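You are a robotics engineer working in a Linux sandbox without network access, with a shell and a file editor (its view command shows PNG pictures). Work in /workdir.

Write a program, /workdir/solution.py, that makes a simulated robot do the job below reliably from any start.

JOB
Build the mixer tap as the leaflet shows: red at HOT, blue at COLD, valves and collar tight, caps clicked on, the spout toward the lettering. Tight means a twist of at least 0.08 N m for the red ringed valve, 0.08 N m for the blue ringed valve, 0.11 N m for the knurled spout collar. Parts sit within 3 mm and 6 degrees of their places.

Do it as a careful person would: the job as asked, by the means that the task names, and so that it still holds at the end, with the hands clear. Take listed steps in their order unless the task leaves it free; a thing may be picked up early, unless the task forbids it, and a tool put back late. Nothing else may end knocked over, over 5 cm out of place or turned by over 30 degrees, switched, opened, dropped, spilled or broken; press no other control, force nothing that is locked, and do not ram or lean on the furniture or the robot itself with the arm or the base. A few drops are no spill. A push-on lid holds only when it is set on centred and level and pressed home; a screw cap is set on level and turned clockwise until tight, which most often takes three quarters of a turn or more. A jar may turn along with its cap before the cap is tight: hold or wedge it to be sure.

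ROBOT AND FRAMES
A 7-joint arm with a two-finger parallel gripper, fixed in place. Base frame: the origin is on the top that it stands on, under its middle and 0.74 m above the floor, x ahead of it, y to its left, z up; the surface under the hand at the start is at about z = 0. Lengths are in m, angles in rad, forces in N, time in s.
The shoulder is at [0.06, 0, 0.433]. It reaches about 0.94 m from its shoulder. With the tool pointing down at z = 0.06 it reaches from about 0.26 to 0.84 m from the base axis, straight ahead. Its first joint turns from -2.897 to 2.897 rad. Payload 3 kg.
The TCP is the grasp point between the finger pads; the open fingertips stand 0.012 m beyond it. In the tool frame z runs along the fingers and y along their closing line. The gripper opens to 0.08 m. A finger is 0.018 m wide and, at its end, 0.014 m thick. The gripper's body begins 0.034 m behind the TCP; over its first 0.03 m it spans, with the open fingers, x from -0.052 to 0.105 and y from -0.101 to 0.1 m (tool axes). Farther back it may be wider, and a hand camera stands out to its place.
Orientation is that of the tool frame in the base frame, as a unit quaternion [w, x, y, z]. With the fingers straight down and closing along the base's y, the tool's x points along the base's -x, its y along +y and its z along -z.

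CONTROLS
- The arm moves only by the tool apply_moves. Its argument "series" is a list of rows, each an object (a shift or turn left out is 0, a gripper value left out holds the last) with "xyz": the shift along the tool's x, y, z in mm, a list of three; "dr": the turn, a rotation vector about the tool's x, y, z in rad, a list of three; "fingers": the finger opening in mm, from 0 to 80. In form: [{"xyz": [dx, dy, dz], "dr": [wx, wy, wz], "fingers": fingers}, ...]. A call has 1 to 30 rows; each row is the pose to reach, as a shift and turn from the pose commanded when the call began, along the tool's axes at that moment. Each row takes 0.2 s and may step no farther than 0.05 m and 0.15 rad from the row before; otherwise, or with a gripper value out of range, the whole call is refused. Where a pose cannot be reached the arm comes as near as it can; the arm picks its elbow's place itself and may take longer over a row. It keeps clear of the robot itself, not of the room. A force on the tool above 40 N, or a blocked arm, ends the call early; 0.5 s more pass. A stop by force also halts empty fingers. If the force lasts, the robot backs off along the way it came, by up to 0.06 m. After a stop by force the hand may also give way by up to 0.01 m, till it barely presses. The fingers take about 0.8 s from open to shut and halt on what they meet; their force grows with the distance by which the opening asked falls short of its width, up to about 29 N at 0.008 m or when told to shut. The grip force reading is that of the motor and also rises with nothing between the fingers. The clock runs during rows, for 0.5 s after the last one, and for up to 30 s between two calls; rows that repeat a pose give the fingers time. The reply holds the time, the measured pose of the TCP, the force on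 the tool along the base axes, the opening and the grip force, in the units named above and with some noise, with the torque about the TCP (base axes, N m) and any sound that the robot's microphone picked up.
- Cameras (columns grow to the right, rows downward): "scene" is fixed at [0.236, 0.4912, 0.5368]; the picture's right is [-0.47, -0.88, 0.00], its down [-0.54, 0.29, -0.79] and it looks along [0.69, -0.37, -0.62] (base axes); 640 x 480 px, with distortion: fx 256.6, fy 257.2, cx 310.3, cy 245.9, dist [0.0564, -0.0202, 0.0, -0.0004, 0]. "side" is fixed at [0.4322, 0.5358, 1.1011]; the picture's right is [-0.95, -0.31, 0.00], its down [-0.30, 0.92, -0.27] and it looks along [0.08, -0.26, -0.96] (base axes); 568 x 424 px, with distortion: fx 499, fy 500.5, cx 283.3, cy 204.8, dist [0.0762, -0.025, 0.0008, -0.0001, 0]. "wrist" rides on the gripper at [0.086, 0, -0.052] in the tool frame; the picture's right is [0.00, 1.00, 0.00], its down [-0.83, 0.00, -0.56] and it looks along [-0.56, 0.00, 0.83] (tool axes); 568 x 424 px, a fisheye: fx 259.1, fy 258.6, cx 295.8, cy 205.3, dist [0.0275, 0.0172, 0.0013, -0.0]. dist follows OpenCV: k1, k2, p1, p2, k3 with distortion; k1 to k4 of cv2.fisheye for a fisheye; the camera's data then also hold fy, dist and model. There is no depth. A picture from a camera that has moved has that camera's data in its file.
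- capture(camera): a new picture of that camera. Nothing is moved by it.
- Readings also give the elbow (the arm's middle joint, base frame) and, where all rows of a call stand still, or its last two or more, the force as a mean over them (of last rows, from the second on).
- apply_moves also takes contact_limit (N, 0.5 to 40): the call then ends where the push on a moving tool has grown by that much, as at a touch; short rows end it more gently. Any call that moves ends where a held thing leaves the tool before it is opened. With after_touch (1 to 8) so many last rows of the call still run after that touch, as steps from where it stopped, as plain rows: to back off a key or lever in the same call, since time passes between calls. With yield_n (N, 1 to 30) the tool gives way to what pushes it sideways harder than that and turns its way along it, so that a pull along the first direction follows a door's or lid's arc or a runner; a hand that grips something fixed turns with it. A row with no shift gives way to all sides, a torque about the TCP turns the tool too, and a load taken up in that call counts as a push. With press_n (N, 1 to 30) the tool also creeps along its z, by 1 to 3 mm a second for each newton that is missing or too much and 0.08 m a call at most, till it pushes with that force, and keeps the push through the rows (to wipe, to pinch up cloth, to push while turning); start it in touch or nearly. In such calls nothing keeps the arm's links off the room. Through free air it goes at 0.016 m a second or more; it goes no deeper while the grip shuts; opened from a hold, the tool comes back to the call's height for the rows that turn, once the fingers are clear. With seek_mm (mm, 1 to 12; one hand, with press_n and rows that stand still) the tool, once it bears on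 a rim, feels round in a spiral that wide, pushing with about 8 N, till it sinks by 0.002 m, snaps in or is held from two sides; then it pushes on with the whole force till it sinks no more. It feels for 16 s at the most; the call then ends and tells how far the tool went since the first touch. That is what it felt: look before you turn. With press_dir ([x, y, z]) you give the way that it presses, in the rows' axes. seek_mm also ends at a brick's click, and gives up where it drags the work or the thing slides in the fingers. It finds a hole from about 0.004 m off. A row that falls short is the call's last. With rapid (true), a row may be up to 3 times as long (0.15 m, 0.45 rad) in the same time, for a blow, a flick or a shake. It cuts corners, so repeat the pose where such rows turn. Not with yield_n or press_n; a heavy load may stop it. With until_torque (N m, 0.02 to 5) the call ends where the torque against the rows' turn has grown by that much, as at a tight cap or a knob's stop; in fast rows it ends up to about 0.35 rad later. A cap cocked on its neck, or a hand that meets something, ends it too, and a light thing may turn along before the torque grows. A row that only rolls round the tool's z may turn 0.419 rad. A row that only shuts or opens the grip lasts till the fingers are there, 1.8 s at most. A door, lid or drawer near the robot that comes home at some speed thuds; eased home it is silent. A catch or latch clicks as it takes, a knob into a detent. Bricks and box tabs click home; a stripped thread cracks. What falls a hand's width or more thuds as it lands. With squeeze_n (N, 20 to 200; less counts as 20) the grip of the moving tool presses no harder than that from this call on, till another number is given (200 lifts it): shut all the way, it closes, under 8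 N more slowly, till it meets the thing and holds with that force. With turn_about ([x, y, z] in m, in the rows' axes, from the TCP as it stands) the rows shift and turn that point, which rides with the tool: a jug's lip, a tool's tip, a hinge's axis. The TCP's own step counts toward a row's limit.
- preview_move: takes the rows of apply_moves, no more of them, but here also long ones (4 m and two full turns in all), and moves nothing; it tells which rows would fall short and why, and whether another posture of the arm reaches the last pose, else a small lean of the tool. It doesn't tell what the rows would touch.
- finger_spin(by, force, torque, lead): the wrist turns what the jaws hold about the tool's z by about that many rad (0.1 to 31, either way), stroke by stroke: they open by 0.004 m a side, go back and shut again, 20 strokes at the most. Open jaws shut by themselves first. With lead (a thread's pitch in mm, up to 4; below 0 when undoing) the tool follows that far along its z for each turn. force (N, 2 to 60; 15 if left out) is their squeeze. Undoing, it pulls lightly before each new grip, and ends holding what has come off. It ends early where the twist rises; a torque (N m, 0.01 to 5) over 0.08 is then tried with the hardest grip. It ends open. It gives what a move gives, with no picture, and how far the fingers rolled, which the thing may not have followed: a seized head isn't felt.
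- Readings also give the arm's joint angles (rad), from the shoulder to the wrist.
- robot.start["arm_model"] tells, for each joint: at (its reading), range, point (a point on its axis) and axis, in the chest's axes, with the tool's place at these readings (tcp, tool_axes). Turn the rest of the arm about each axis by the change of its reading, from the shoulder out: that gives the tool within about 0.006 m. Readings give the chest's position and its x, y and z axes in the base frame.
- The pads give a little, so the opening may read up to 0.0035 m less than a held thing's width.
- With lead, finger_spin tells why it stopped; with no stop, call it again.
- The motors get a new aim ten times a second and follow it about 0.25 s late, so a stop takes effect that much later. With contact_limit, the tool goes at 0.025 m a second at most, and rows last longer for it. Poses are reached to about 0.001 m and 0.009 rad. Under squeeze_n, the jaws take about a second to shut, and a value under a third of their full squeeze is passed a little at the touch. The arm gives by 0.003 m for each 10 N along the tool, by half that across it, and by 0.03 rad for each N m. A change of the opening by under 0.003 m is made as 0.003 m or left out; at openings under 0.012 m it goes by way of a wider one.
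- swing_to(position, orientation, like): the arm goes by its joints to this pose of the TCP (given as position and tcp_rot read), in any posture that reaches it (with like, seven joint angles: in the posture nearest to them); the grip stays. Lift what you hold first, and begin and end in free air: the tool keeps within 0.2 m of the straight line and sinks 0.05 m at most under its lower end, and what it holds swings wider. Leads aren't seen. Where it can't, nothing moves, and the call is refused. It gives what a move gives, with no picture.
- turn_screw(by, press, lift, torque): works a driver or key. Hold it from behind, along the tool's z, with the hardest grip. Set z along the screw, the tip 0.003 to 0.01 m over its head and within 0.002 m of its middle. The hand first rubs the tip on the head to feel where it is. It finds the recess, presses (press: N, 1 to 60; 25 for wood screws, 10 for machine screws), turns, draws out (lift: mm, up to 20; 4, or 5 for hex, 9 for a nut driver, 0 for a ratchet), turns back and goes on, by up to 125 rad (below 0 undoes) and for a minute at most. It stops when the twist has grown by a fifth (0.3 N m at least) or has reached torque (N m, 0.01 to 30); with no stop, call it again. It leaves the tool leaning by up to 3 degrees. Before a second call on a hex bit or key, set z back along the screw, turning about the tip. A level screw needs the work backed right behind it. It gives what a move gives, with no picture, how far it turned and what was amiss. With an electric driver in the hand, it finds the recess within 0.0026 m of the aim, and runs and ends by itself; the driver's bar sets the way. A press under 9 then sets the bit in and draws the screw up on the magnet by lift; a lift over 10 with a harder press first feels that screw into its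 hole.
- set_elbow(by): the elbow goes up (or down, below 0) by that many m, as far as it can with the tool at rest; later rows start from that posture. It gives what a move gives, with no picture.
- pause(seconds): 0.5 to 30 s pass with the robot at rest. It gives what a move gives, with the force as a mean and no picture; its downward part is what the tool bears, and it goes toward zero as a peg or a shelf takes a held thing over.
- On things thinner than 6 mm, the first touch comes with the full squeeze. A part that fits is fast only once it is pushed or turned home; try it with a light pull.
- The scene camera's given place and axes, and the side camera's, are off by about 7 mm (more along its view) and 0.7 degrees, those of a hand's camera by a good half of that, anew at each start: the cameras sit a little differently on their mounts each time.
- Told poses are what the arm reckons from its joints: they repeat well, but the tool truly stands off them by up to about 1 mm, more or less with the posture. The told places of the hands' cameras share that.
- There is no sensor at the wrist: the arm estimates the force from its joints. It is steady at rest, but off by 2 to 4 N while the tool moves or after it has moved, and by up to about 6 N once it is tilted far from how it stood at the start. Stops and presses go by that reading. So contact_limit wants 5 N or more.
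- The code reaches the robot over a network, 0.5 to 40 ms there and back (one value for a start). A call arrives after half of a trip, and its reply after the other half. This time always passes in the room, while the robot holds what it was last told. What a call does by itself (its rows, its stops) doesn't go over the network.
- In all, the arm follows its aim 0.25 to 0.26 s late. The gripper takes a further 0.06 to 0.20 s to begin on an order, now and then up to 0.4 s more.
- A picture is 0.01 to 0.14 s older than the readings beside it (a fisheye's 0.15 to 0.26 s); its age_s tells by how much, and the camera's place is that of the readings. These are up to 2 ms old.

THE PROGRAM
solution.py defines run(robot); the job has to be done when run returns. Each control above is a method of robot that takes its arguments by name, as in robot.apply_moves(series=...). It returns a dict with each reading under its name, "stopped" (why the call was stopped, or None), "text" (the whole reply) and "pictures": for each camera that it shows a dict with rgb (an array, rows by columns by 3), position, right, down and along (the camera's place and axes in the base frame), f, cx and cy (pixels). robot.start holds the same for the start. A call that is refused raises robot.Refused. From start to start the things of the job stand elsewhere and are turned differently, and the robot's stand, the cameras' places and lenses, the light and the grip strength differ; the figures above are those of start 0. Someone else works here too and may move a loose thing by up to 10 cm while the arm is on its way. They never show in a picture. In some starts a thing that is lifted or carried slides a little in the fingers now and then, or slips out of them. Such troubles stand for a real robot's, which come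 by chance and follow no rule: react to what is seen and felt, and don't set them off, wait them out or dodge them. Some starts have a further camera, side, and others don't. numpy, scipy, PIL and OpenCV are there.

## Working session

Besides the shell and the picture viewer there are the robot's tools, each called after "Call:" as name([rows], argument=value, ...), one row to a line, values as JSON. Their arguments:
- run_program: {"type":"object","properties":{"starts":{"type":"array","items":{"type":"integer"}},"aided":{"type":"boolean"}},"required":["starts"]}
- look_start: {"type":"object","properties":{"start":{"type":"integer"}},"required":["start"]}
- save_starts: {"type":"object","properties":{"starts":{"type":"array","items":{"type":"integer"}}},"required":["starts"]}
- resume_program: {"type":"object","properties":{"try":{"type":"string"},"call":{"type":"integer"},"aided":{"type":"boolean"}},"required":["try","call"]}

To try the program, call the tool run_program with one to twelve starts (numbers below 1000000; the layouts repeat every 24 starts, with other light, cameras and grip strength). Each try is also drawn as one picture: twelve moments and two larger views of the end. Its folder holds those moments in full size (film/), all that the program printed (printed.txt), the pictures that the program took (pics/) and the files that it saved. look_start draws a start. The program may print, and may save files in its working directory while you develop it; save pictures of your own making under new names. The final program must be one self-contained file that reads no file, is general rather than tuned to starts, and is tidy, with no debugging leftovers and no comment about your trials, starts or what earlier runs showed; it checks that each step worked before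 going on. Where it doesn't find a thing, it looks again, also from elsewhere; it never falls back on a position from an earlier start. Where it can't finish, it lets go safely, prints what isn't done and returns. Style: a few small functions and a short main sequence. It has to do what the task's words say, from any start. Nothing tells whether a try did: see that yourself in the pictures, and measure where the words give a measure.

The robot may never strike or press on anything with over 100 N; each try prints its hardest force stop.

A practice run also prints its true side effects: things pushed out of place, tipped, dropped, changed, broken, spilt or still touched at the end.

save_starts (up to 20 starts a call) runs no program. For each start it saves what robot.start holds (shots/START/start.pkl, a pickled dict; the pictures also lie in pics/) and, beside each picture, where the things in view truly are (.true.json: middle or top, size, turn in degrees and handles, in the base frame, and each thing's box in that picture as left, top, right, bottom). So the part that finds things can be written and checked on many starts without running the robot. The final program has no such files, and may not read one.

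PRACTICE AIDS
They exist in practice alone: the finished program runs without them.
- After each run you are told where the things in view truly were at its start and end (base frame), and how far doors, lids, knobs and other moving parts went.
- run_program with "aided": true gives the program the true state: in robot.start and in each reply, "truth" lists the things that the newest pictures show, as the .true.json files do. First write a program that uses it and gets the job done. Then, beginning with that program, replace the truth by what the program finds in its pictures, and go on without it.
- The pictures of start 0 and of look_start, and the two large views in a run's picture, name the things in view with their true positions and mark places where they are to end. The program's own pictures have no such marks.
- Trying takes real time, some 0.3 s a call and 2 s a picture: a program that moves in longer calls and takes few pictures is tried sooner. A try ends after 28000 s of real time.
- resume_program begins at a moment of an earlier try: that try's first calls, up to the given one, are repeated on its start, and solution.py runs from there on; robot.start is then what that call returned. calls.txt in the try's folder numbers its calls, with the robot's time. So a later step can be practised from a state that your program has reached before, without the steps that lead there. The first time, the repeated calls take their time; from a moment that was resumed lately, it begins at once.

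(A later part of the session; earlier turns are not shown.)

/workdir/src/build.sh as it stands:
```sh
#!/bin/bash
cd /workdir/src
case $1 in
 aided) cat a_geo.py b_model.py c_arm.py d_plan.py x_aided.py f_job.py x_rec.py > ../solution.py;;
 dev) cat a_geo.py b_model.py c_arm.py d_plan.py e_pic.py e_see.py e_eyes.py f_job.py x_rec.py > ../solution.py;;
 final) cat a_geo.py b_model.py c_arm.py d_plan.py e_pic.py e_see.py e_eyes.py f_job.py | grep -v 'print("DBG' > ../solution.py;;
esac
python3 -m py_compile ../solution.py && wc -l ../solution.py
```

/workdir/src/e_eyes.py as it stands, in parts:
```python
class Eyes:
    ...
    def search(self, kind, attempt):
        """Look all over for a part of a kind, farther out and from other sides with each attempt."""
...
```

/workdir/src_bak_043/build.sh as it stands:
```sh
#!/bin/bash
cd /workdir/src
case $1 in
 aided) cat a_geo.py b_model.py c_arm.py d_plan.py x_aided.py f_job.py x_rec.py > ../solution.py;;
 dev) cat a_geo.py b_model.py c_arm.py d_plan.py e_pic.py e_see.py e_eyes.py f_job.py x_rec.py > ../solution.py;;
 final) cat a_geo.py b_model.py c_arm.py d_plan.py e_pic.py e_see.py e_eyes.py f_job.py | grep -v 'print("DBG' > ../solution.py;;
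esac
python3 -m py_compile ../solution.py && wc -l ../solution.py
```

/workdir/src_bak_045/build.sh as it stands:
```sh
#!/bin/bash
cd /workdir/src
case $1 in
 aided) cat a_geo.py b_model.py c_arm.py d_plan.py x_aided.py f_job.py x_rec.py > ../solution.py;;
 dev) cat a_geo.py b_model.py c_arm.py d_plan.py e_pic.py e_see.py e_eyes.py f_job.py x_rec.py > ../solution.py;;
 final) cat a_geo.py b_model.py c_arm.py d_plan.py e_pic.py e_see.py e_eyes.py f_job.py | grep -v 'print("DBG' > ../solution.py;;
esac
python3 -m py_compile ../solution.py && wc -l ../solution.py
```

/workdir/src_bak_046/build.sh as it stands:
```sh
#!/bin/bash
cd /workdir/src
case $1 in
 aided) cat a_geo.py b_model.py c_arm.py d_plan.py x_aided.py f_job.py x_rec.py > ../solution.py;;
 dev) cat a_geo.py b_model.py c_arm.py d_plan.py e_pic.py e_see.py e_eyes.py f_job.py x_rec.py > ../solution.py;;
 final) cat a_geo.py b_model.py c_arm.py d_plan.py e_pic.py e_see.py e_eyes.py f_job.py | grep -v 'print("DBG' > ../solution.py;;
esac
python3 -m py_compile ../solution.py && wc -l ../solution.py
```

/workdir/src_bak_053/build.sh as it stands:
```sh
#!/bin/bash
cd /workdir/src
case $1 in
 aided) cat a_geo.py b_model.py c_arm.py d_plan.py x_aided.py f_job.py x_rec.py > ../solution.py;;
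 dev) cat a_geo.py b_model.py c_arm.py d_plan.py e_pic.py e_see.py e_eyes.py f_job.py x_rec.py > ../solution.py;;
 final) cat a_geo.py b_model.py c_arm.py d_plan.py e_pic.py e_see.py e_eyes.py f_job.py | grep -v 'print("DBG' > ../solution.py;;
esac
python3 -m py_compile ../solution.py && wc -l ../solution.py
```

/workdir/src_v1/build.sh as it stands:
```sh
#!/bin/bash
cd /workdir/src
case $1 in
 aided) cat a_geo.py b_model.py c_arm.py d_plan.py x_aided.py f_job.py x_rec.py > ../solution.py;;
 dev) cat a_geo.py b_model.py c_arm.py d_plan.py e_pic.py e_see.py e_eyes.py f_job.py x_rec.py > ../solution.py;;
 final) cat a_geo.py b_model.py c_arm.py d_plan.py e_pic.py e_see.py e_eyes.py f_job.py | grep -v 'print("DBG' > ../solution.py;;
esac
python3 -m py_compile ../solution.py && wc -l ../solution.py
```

```bash
cd /workdir/tmp; cat > t41.py <<'E'
import glob,re,pickle,numpy as np
for d in sorted(glob.glob('/workdir/runs/0[45]*')):
    try: s=open(d+'/log.txt').read()
    except: continue
    if 'The tap is built' not in s: continue
    e=[l for l in s.splitlines() if 'DBG end' in l][-1]; sw=[l for l in s.splitlines() if 'DBG swivel' in l][-1]
    print(d[-12:],re.search(r"\('spout'[^)]*\)",e) and re.search(r"\('spout'[^)]*\)",e).group(0),sw[4:])
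E
python3 t41.py; ls ../runs/051_start131 ../start0/pics; cat ../start0/pics/000_wrist.json | head -30
```

```text
/042_start84 ('spout', 5, 0.0, 56) swivel -0.8 [-7.  -2.8  0.3] [-0.8  6.1  0.8]
/042_start86 ('spout', 4, 44.0, 57) swivel 0.8 [-1.8 -0.9  1. ] [-0.   3.  -0.8]
/042_start87 ('spout', 4, -135.0, 57) swivel -0.2 [0.1 0.  0.7] [0.  2.5 0.2]
/042_start89 ('spout', 5, 0.0, 56) swivel -0.9 [-2.1 -3.3  1.9] [-0.5  3.1  0.9]
/042_start90 ('spout', 5, -90.0, 56) swivel 0.4 [-1.2  1.   0.6] [-0.1  3.8 -0.4]
/042_start91 ('spout', 5, -90.0, 56) swivel -0.1 [-1.2  0.2  0.6] [0.  4.  0.1]
/042_start92 ('spout', 4, -1.0, 57) swivel 2.3 [-3.   0.6 -0.9] [ 0.2  4.9 -2.3]
/042_start93 ('spout', 5, -134.0, 57) swivel -0.6 [-1.2  1.  -0.8] [-0.1  4.   0.6]
/042_start94 ('spout', 4, -136.0, 57) swivel 1.3 [-1.3  0.   0. ] [-0.1  4.  -1.3]
045_start100 ('spout', 4, 0.0, 58) swivel 0.1 [-2.2  0.6  0.8] [-0.   4.3 -0.1]
045_start101 ('spout', 5, 0.0, 57) swivel 0.1 [-1.6  0.1  0.7] [ 0.2  4.3 -0.1]
045_start102 ('spout', 4, -136.0, 57) swivel 1.8 [-1.5  2.8  0.7] [ 0.7  4.2 -1.8]
045_start103 ('spout', 5, -134.0, 56) swivel -0.8 [-0.8 -0.4 -0.3] [-0.   4.5  0.8]
045_start104 ('spout', 5, 0.0, 56) swivel 0.2 [-2.   1.1  1. ] [-0.1  4.8 -0.2]
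045_start105 ('spout', 5, -135.0, 56) swivel 0.2 [-1.7 -0.7 -0.1] [-0.6  4.7 -0.2]
045_start106 ('spout', 4, -1.0, 57) swivel 0.8 [-0.9  0.2  0.2] [ 0.3  4.1 -0.9]
045_start119 ('spout', 4, 0.0, 57) swivel -0.1 [-2.5  0.3 -0.3] [0.2 4.5 0.1]
/045_start96 ('spout', 4, -133.0, 57) swivel -2.0 [-1.2 -0.7  0.5] [-0.2  4.1  2.1]
/045_start97 ('spout', 4, 45.0, 57) swivel 0.1 [-1.4 -0.1  0.4] [ 0.2  4.2 -0.1]
/045_start98 ('spout', 4, -135.0, 57) swivel -0.6 [-0.6 -2.2  0.1] [-0.7  4.4  0.6]
/045_start99 ('spout', 4, 180.0, 57) swivel 0.3 [-1.6 -0.1  0.1] [-0.1  4.4 -0.3]
046_start107 ('spout', 4, -90.0, 57) swivel 0.2 [-1.8 -0.8  0.1] [ 0.2  4.5 -0.2]
046_start108 ('spout', 4, 2.0, 57) swivel -1.6 [-1.   2.3 -0.2] [0.6 4.3 1.6]
046_start109 ('spout', 4, -135.0, 57) swivel -0.1 [-2.4 -0.   0.2] [-0.2  4.4  0.1]
046_start110 ('spout', 5, 45.0, 56) swivel 0.3 [-0.7  0.3  0.4] [ 0.4  4.3 -0.3]
046_start111 ('spout', 4, -134.0, 57) swivel -1.4 [-1.4  1.3  0.1] [0.2 3.9 1.4]
046_start112 ('spout', 4, 0.0, 57) swivel 0.1 [-1.7  1.   0.8] [ 0.1  4.4 -0.1]
046_start113 ('spout', 5, 0.0, 56) swivel 0.1 [-0.4  1.4  0.2] [ 0.5  4.3 -0.1]
046_start115 ('spout', 5, -90.0, 57) swivel 0.4 [-1.5 -1.1  0.5] [-0.2  4.3 -0.4]
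046_start116 ('spout', 5, -1.0, 56) swivel 0.9 [-1.7  0.5  0.6] [-0.   4.9 -0.9]
046_start117 ('spout', 4, -134.0, 57) swivel 0.3 [-1.2  3.1  0.6] [ 0.6  4.3 -0.3]
046_start118 ('spout', 4, -135.0, 57) swivel -0.1 [-1.1 -0.3  0.4] [-0.2  4.2  0.2]
050_start120 ('spout', 5, -135.0, 56) swivel 0.3 [-1.   0.4  0.2] [-0.2  4.1 -0.3]
050_start121 ('spout', 4, 46.0, 57) swivel -0.9 [-0.5  1.3  0.2] [-0.2  4.2  0.9]
050_start122 ('spout', 4, -136.0, 57) swivel 0.5 [-2.4 -0.9  0.2] [-0.5  4.3 -0.5]
050_start123 ('spout', 5, -179.0, 56) swivel -0.9 [-2.6  2.3  0.9] [-0.1  5.1  0.9]
050_start124 ('spout', 5, 0.0, 56) swivel 1.3 [-1.5  4.4 -0.6] [ 0.5  4.8 -1.4]
050_start125 ('spout', 4, 0.0, 57) swivel -0.0 [-1.7  0.1  0.8] [0.  4.3 0. ]
050_start126 ('spout', 4, -135.0, 57) swivel -0.2 [-1.7 -3.7 -0.3] [-1.   4.3  0.2]
050_start127 ('spout', 5, -133.0, 56) swivel -1.4 [-1.9 -0.1  0.3] [0.1 4.6 1.4]
050_start128 ('spout', 5, -1.0, 56) swivel 1.4 [-1.1  0.1  1. ] [ 0.1  4.5 -1.4]
050_start129 ('spout', 4, -136.0, 57) swivel 0.9 [-2.6 -0.2  1.1] [-0.4  4.6 -0.9]
050_start138 ('spout', 5, -89.0, 56) swivel -1.0 [-2.1 -0.5  0.4] [-0.1  4.8  1. ]
050_start162 ('spout', 5, -90.0, 56) swivel 0.6 [-1.1 -0.8  0.6] [-0.2  4.3 -0.6]
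051_start131 ('spout', 4, -90.0, 57) swivel 1.0 [-2.7  3.8  1.2] [ 0.4  4.5 -1. ]
051_start133 ('spout', 4, -135.0, 57) swivel 0.4 [-1.2 -0.2  0.4] [-0.2  4.1 -0.4]
051_start134 ('spout', 5, 44.0, 56) swivel 0.9 [-0.2  0.9  0.4] [ 0.   4.7 -0.9]
051_start136 ('spout', 5, 0.0, 56) swivel 0.4 [-1.8 -1.7  0.4] [ 0.   4.  -0.4]
051_start137 ('spout', 5, 0.0, 56) swivel 0.1 [-0.9  0.4 -0.2] [ 0.2  4.4 -0.1]
051_start139 ('spout', 5, -90.0, 56) swivel -0.5 [-1.1 -1.3  0.5] [-0.4  4.4  0.5]
051_start140 ('spout', 4, 0.0, 57) swivel -0.2 [-1.6  0.7  0.3] [-0.4  4.6  0.2]
051_start186 ('spout', 4, -91.0, 57) swivel 0.6 [-0.5 -0.4 -0. ] [ 0.1  4.  -0.6]
../runs/051_start131:
calls.pkl
calls.txt
film
film.png
log.pkl
log.txt
pics
printed.txt
solution.py
start.pkl

../start0/pics:
000_scene.json
000_scene.png
000_side.json
000_side.png
000_wrist.json
000_wrist.png
{"position": [0.3729, -0.0373, 0.367], "right": [-0.0017, 1.0, -0.0007], "down": [0.8272, 0.0018, 0.5618], "along": [0.5618, 0.0004, -0.8272], "f": 259.1, "cx": 295.8, "cy": 205.3, "fy": 258.6, "dist": [0.0275, 0.0172, 0.0013, -0.0], "model": "fisheye", "age_s": 0.245}
```

Call:
resume_program(try="051_start132", call=166, aided=true)

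```text
start 132: the program ran to its end; ended at 481 s after 76 calls; force stops 0; side effects: none; picture: runs/055_start132/film.png
truly, at the start (base frame, m): valve shroud middle [0.25, 0.021, 0.012], turned -132.0 degrees; cross handle middle [0.236, -0.064, 0.009], turned -167.0 degrees; valve shroud middle [0.704, 0.296, 0.012], turned 167.0 degrees; cross handle middle [0.621, 0.036, 0.009], turned -92.0 degrees; spout bush middle [0.248, 0.274, 0.02], turned 164.0 degrees; swan neck spout middle [0.566, 0.305, 0.106], turned 90.0 degrees; red ringed valve middle [0.355, 0.262, 0.011], turned 112.0 degrees; red handle cap middle [0.15, 0.232, 0.007], turned -156.0 degrees; blue ringed valve middle [0.394, 0.261, 0.035], turned 99.0 degrees; blue handle cap middle [0.63, 0.127, 0.007], turned -35.0 degrees; knurled spout collar middle [0.748, 0.091, 0.014], turned -140.0 degrees; leaflet middle [0.277, 0.51, 0.133], turned 1.0 degrees
truly, at the end (base frame, m): valve shroud middle [0.26, 0.169, 0.086], turned -73.0 degrees; cross handle middle [0.236, -0.064, 0.009], turned -167.0 degrees; valve shroud middle [0.44, 0.169, 0.086], turned -133.0 degrees; cross handle middle [0.621, 0.036, 0.009], turned -92.0 degrees; spout bush middle [0.248, 0.274, 0.02], turned 164.0 degrees; swan neck spout middle [0.566, 0.305, 0.106], turned 90.0 degrees; red ringed valve middle [0.26, 0.17, 0.089], turned -15.0 degrees; red handle cap middle [0.15, 0.232, 0.007], turned -156.0 degrees; blue ringed valve middle [0.44, 0.17, 0.089], turned 46.0 degrees; blue handle cap middle [0.63, 0.127, 0.007], turned -35.0 degrees; knurled spout collar middle [0.748, 0.091, 0.014], turned -140.0 degrees; leaflet middle [0.277, 0.51, 0.133], turned 1.0 degrees
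 | cpu 7
```

View /workdir/runs/054_start130/film.png

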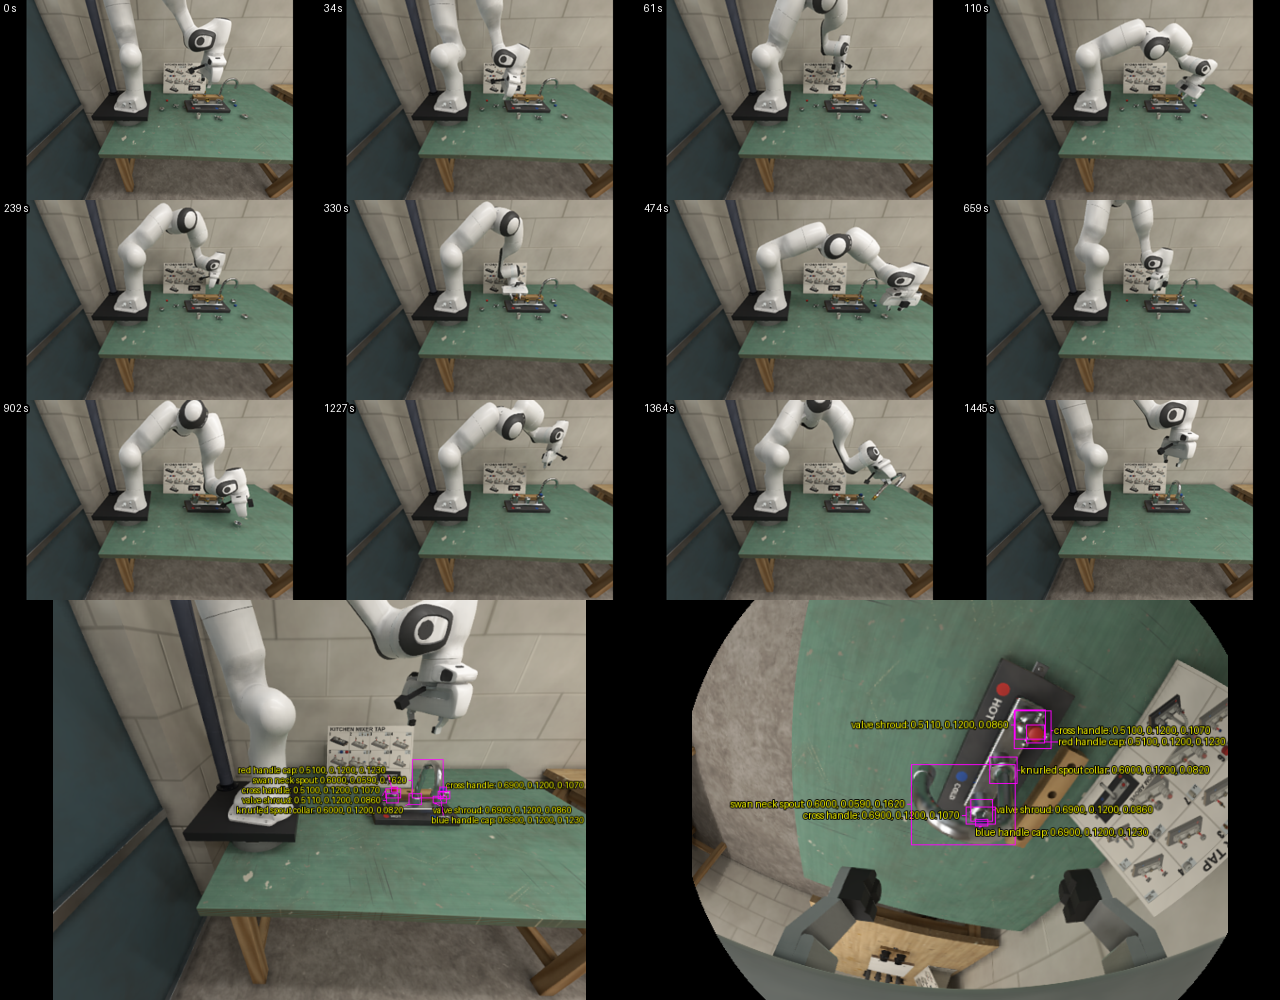

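```bash
cd /workdir; cut -c1-160 runs/055_start132/log.txt | head -20; ls -t tmp/*.png | head -40; ls tmp | grep -i leaf; ls shots/0 shots/0/pics
```

```text
[0]DBG == shroud at HOT 389.5
[1]DBG found shroud 0.77 [250.  21.  16.] 0
DBG plan 2.4 inf
[2]DBG refit shroud 0.78 [0.4 0.2 0. ]
DBG grip shroud 38.6 40 cost 2.4 tilt 32 [-0.2  0.7  0.2  2.8  0.6  0.2 -0.1]
[3]DBG hand 0.66 [-0.4  0.2 -0.1] [-0.1 -0.2 -0. ]
[4]DBG hand 0.66 [ 1.5 -0.7 -0.8] [ 0.  -0.2  0. ]
DBG aim [ 0.5 -0.4  0.4]
DBG foot [0.1 0.2 0.6] tilt 32 [ 0.3  0.4  0.3  2.7 -0.2  0.6  0.2]
[5]DBG hand 0.67 [-2.   0.1  0.1] [ 0.  -3.9  0. ]
[6]DBG aim [ 0.2 -0.   0.4]
DBG height -0.5 0.65
DBG == shroud at COLD 432.2
[7]DBG found shroud 0.73 [704. 295.  16.] 0
DBG plan 2.1 inf
[8]DBG refit shroud 0.8 [0.1 0.  0. ]
DBG grip shroud 38.2 40 cost 2.1 tilt 32 [0.1 1.3 0.4 1.1 0.2 0.9 1.1]
[9]DBG hand 0.69 [-0.1  0.4 -0.1] [-0.  -0.3  0. ]
[10]DBG hand 0.62 [ 0.  -0.4  0.3] [-0.  -0.1 -0. ]
DBG aim [ 0.2 -0.3  0. ]
tmp/a.png
tmp/b.png
tmp/lay.png
tmp/sc3.png
tmp/sc2.png
tmp/sc1.png
tmp/sc0.png
shots/0:
pics
start.pkl

shots/0/pics:
000_scene.json
000_scene.png
000_scene.true.json
000_side.json
000_side.png
000_side.true.json
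000_wrist.json
000_wrist.png
000_wrist.true.json
```

```bash
cd /workdir; ls runs | head -20; for d in runs/00[1-5]*; do echo $d $(ls $d/pics | wc -l) $(ls $d | tr '\n' ' '); done
```

```text
003_start10
004_start10
005_start24
006_start10
007_start10
007_start19
007_start22
008_start10
009_start10
010_start10
011_start19
012_start19
013_start19
014_start19
015_start2
016_start24
016_start25
016_start26
016_start27
016_start28
runs/003_start10 20 calls.txt film film.png pics printed.txt solution.py
runs/004_start10 40 calls.txt film film.png pics printed.txt solution.py
runs/005_start24 32 calls.txt film film.png pics printed.txt solution.py
```

```bash
cd /workdir; python3 - <<'E'
import glob,cv2,numpy as np
fs=sorted(glob.glob('runs/00[345]*/pics/*wrist.png'))
ims=[]
for f in fs:
    im=cv2.resize(cv2.imread(f),(227,170)); cv2.putText(im,f[5:8]+f.split('/')[-1][:4],(2,14),0,0.5,(0,255,255),1); ims.append(im)
while len(ims)%6: ims.append(ims[0]*0)
cv2.imwrite('tmp/a.png',np.vstack([np.hstack(ims[i:i+6]) for i in range(0,len(ims),6)]))
E
```

```text
(no output)
```

View /workdir/tmp/a.png

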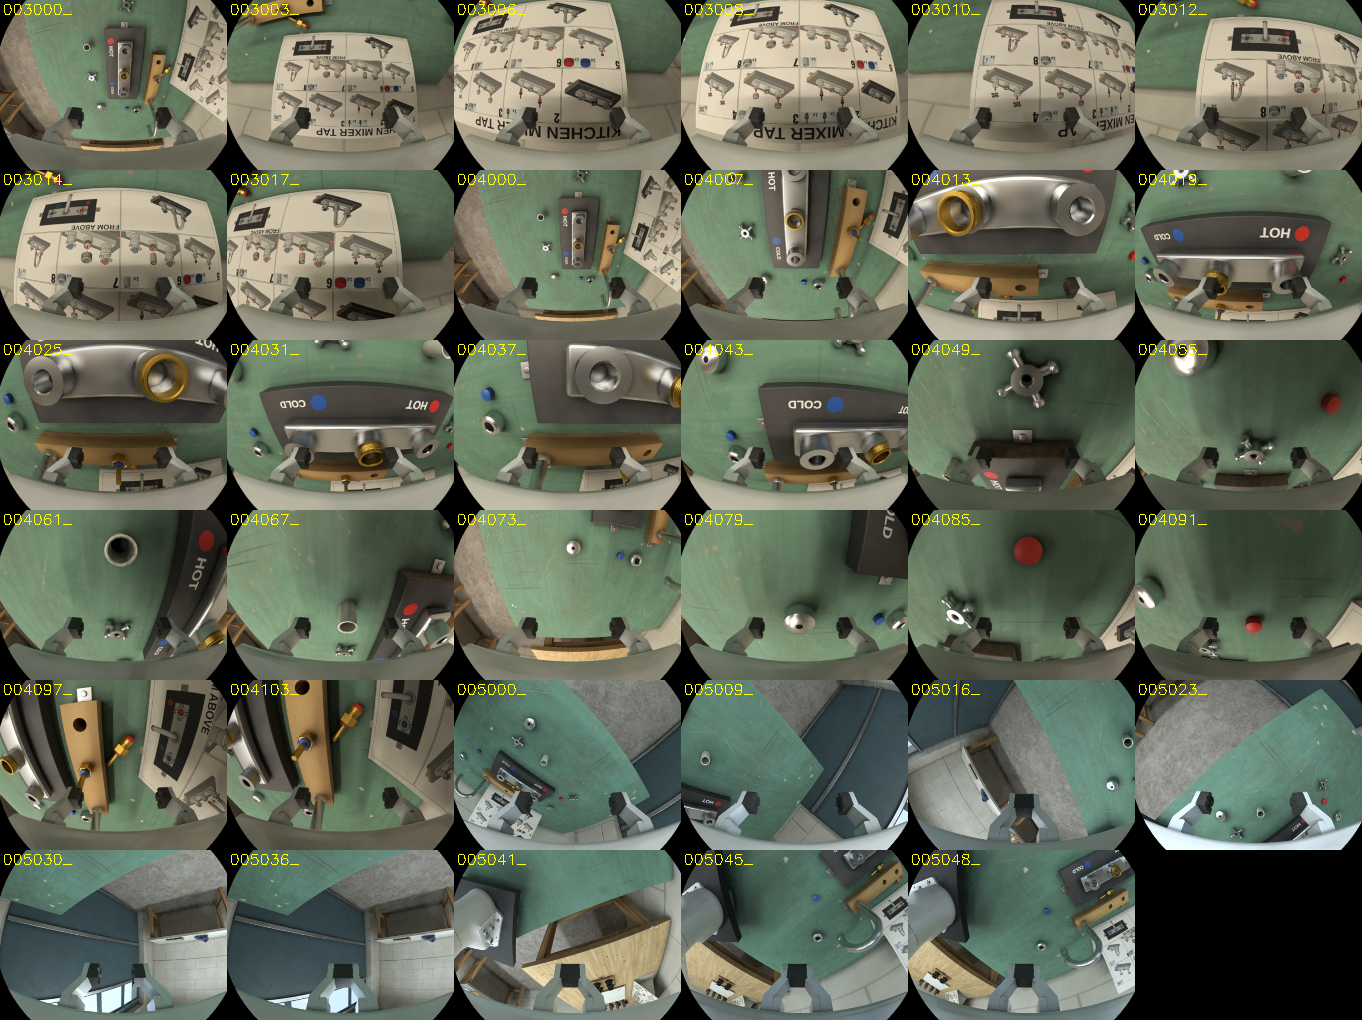

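```bash
cd /workdir; python3 - <<'E'
import glob,cv2,numpy as np
L=lambda n:cv2.resize(cv2.imread(f'runs/003_start10/pics/{n}_wrist.png')[::-1,::-1][100:424,30:540],None,fx=1.6,fy=1.6,interpolation=cv2.INTER_CUBIC)
cv2.imwrite('tmp/a.png',np.vstack([np.hstack([L('006'),L('008')]),np.hstack([L('012'),L('014')])]))
E
```

```text
(no output)
```

View /workdir/tmp/a.png

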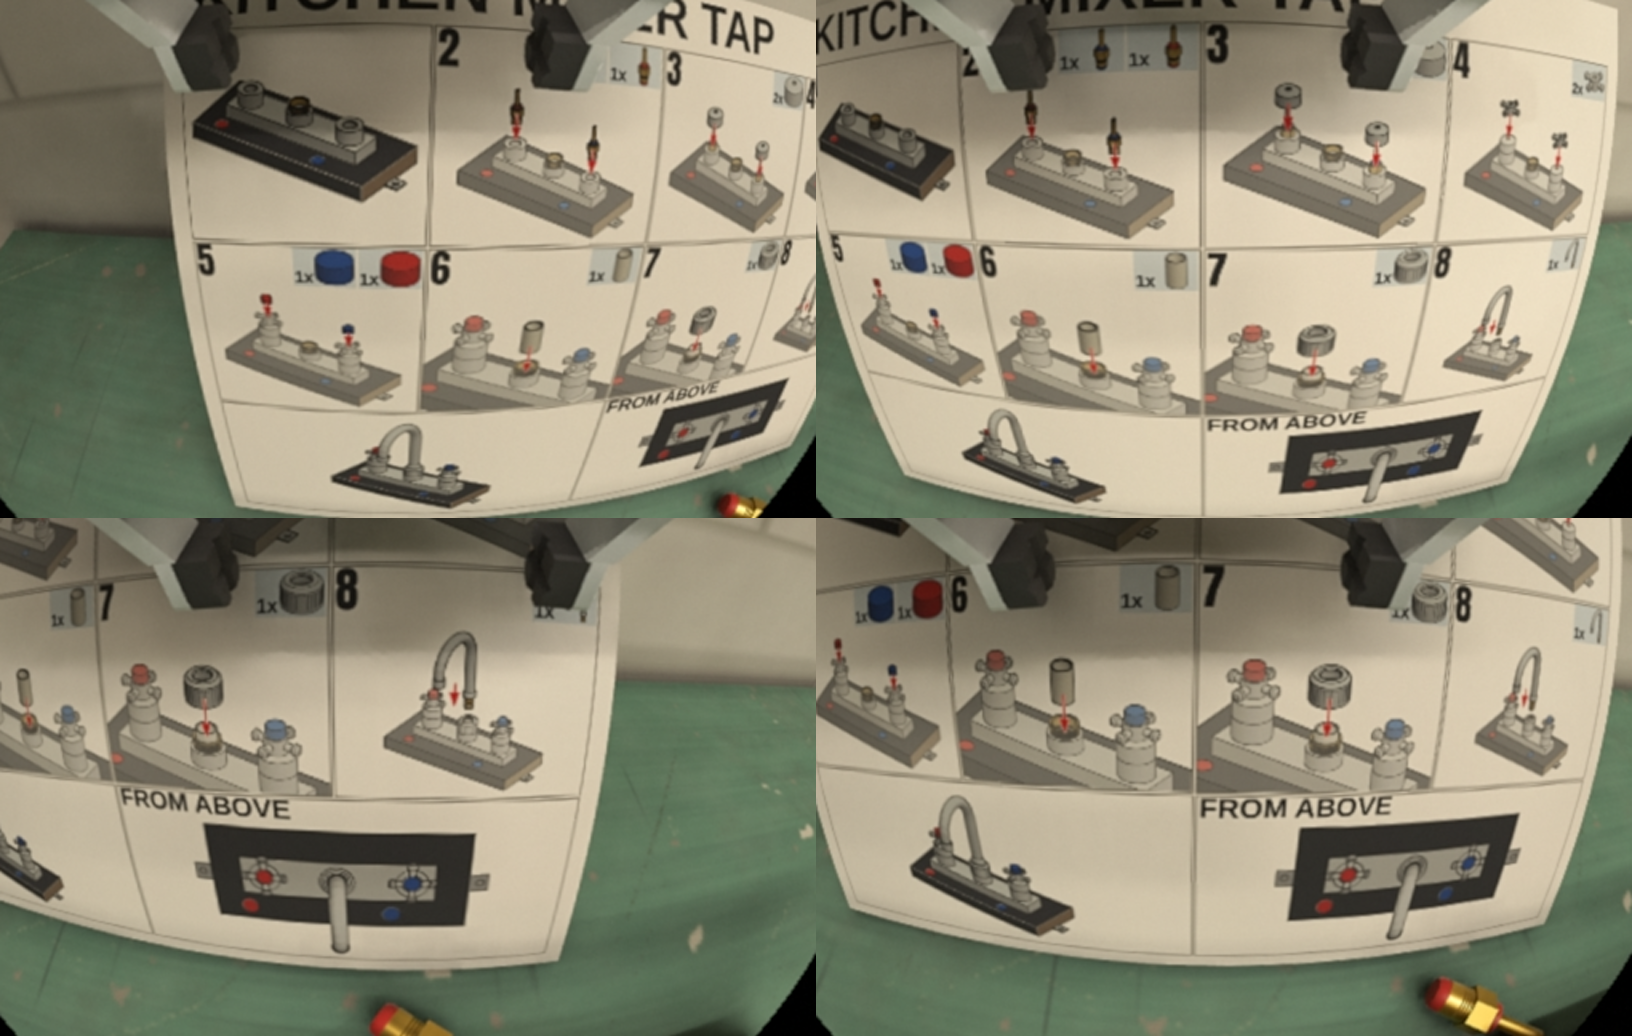

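```bash
cd /workdir; src/build.sh dev
```

```text
1854 ../solution.py
```

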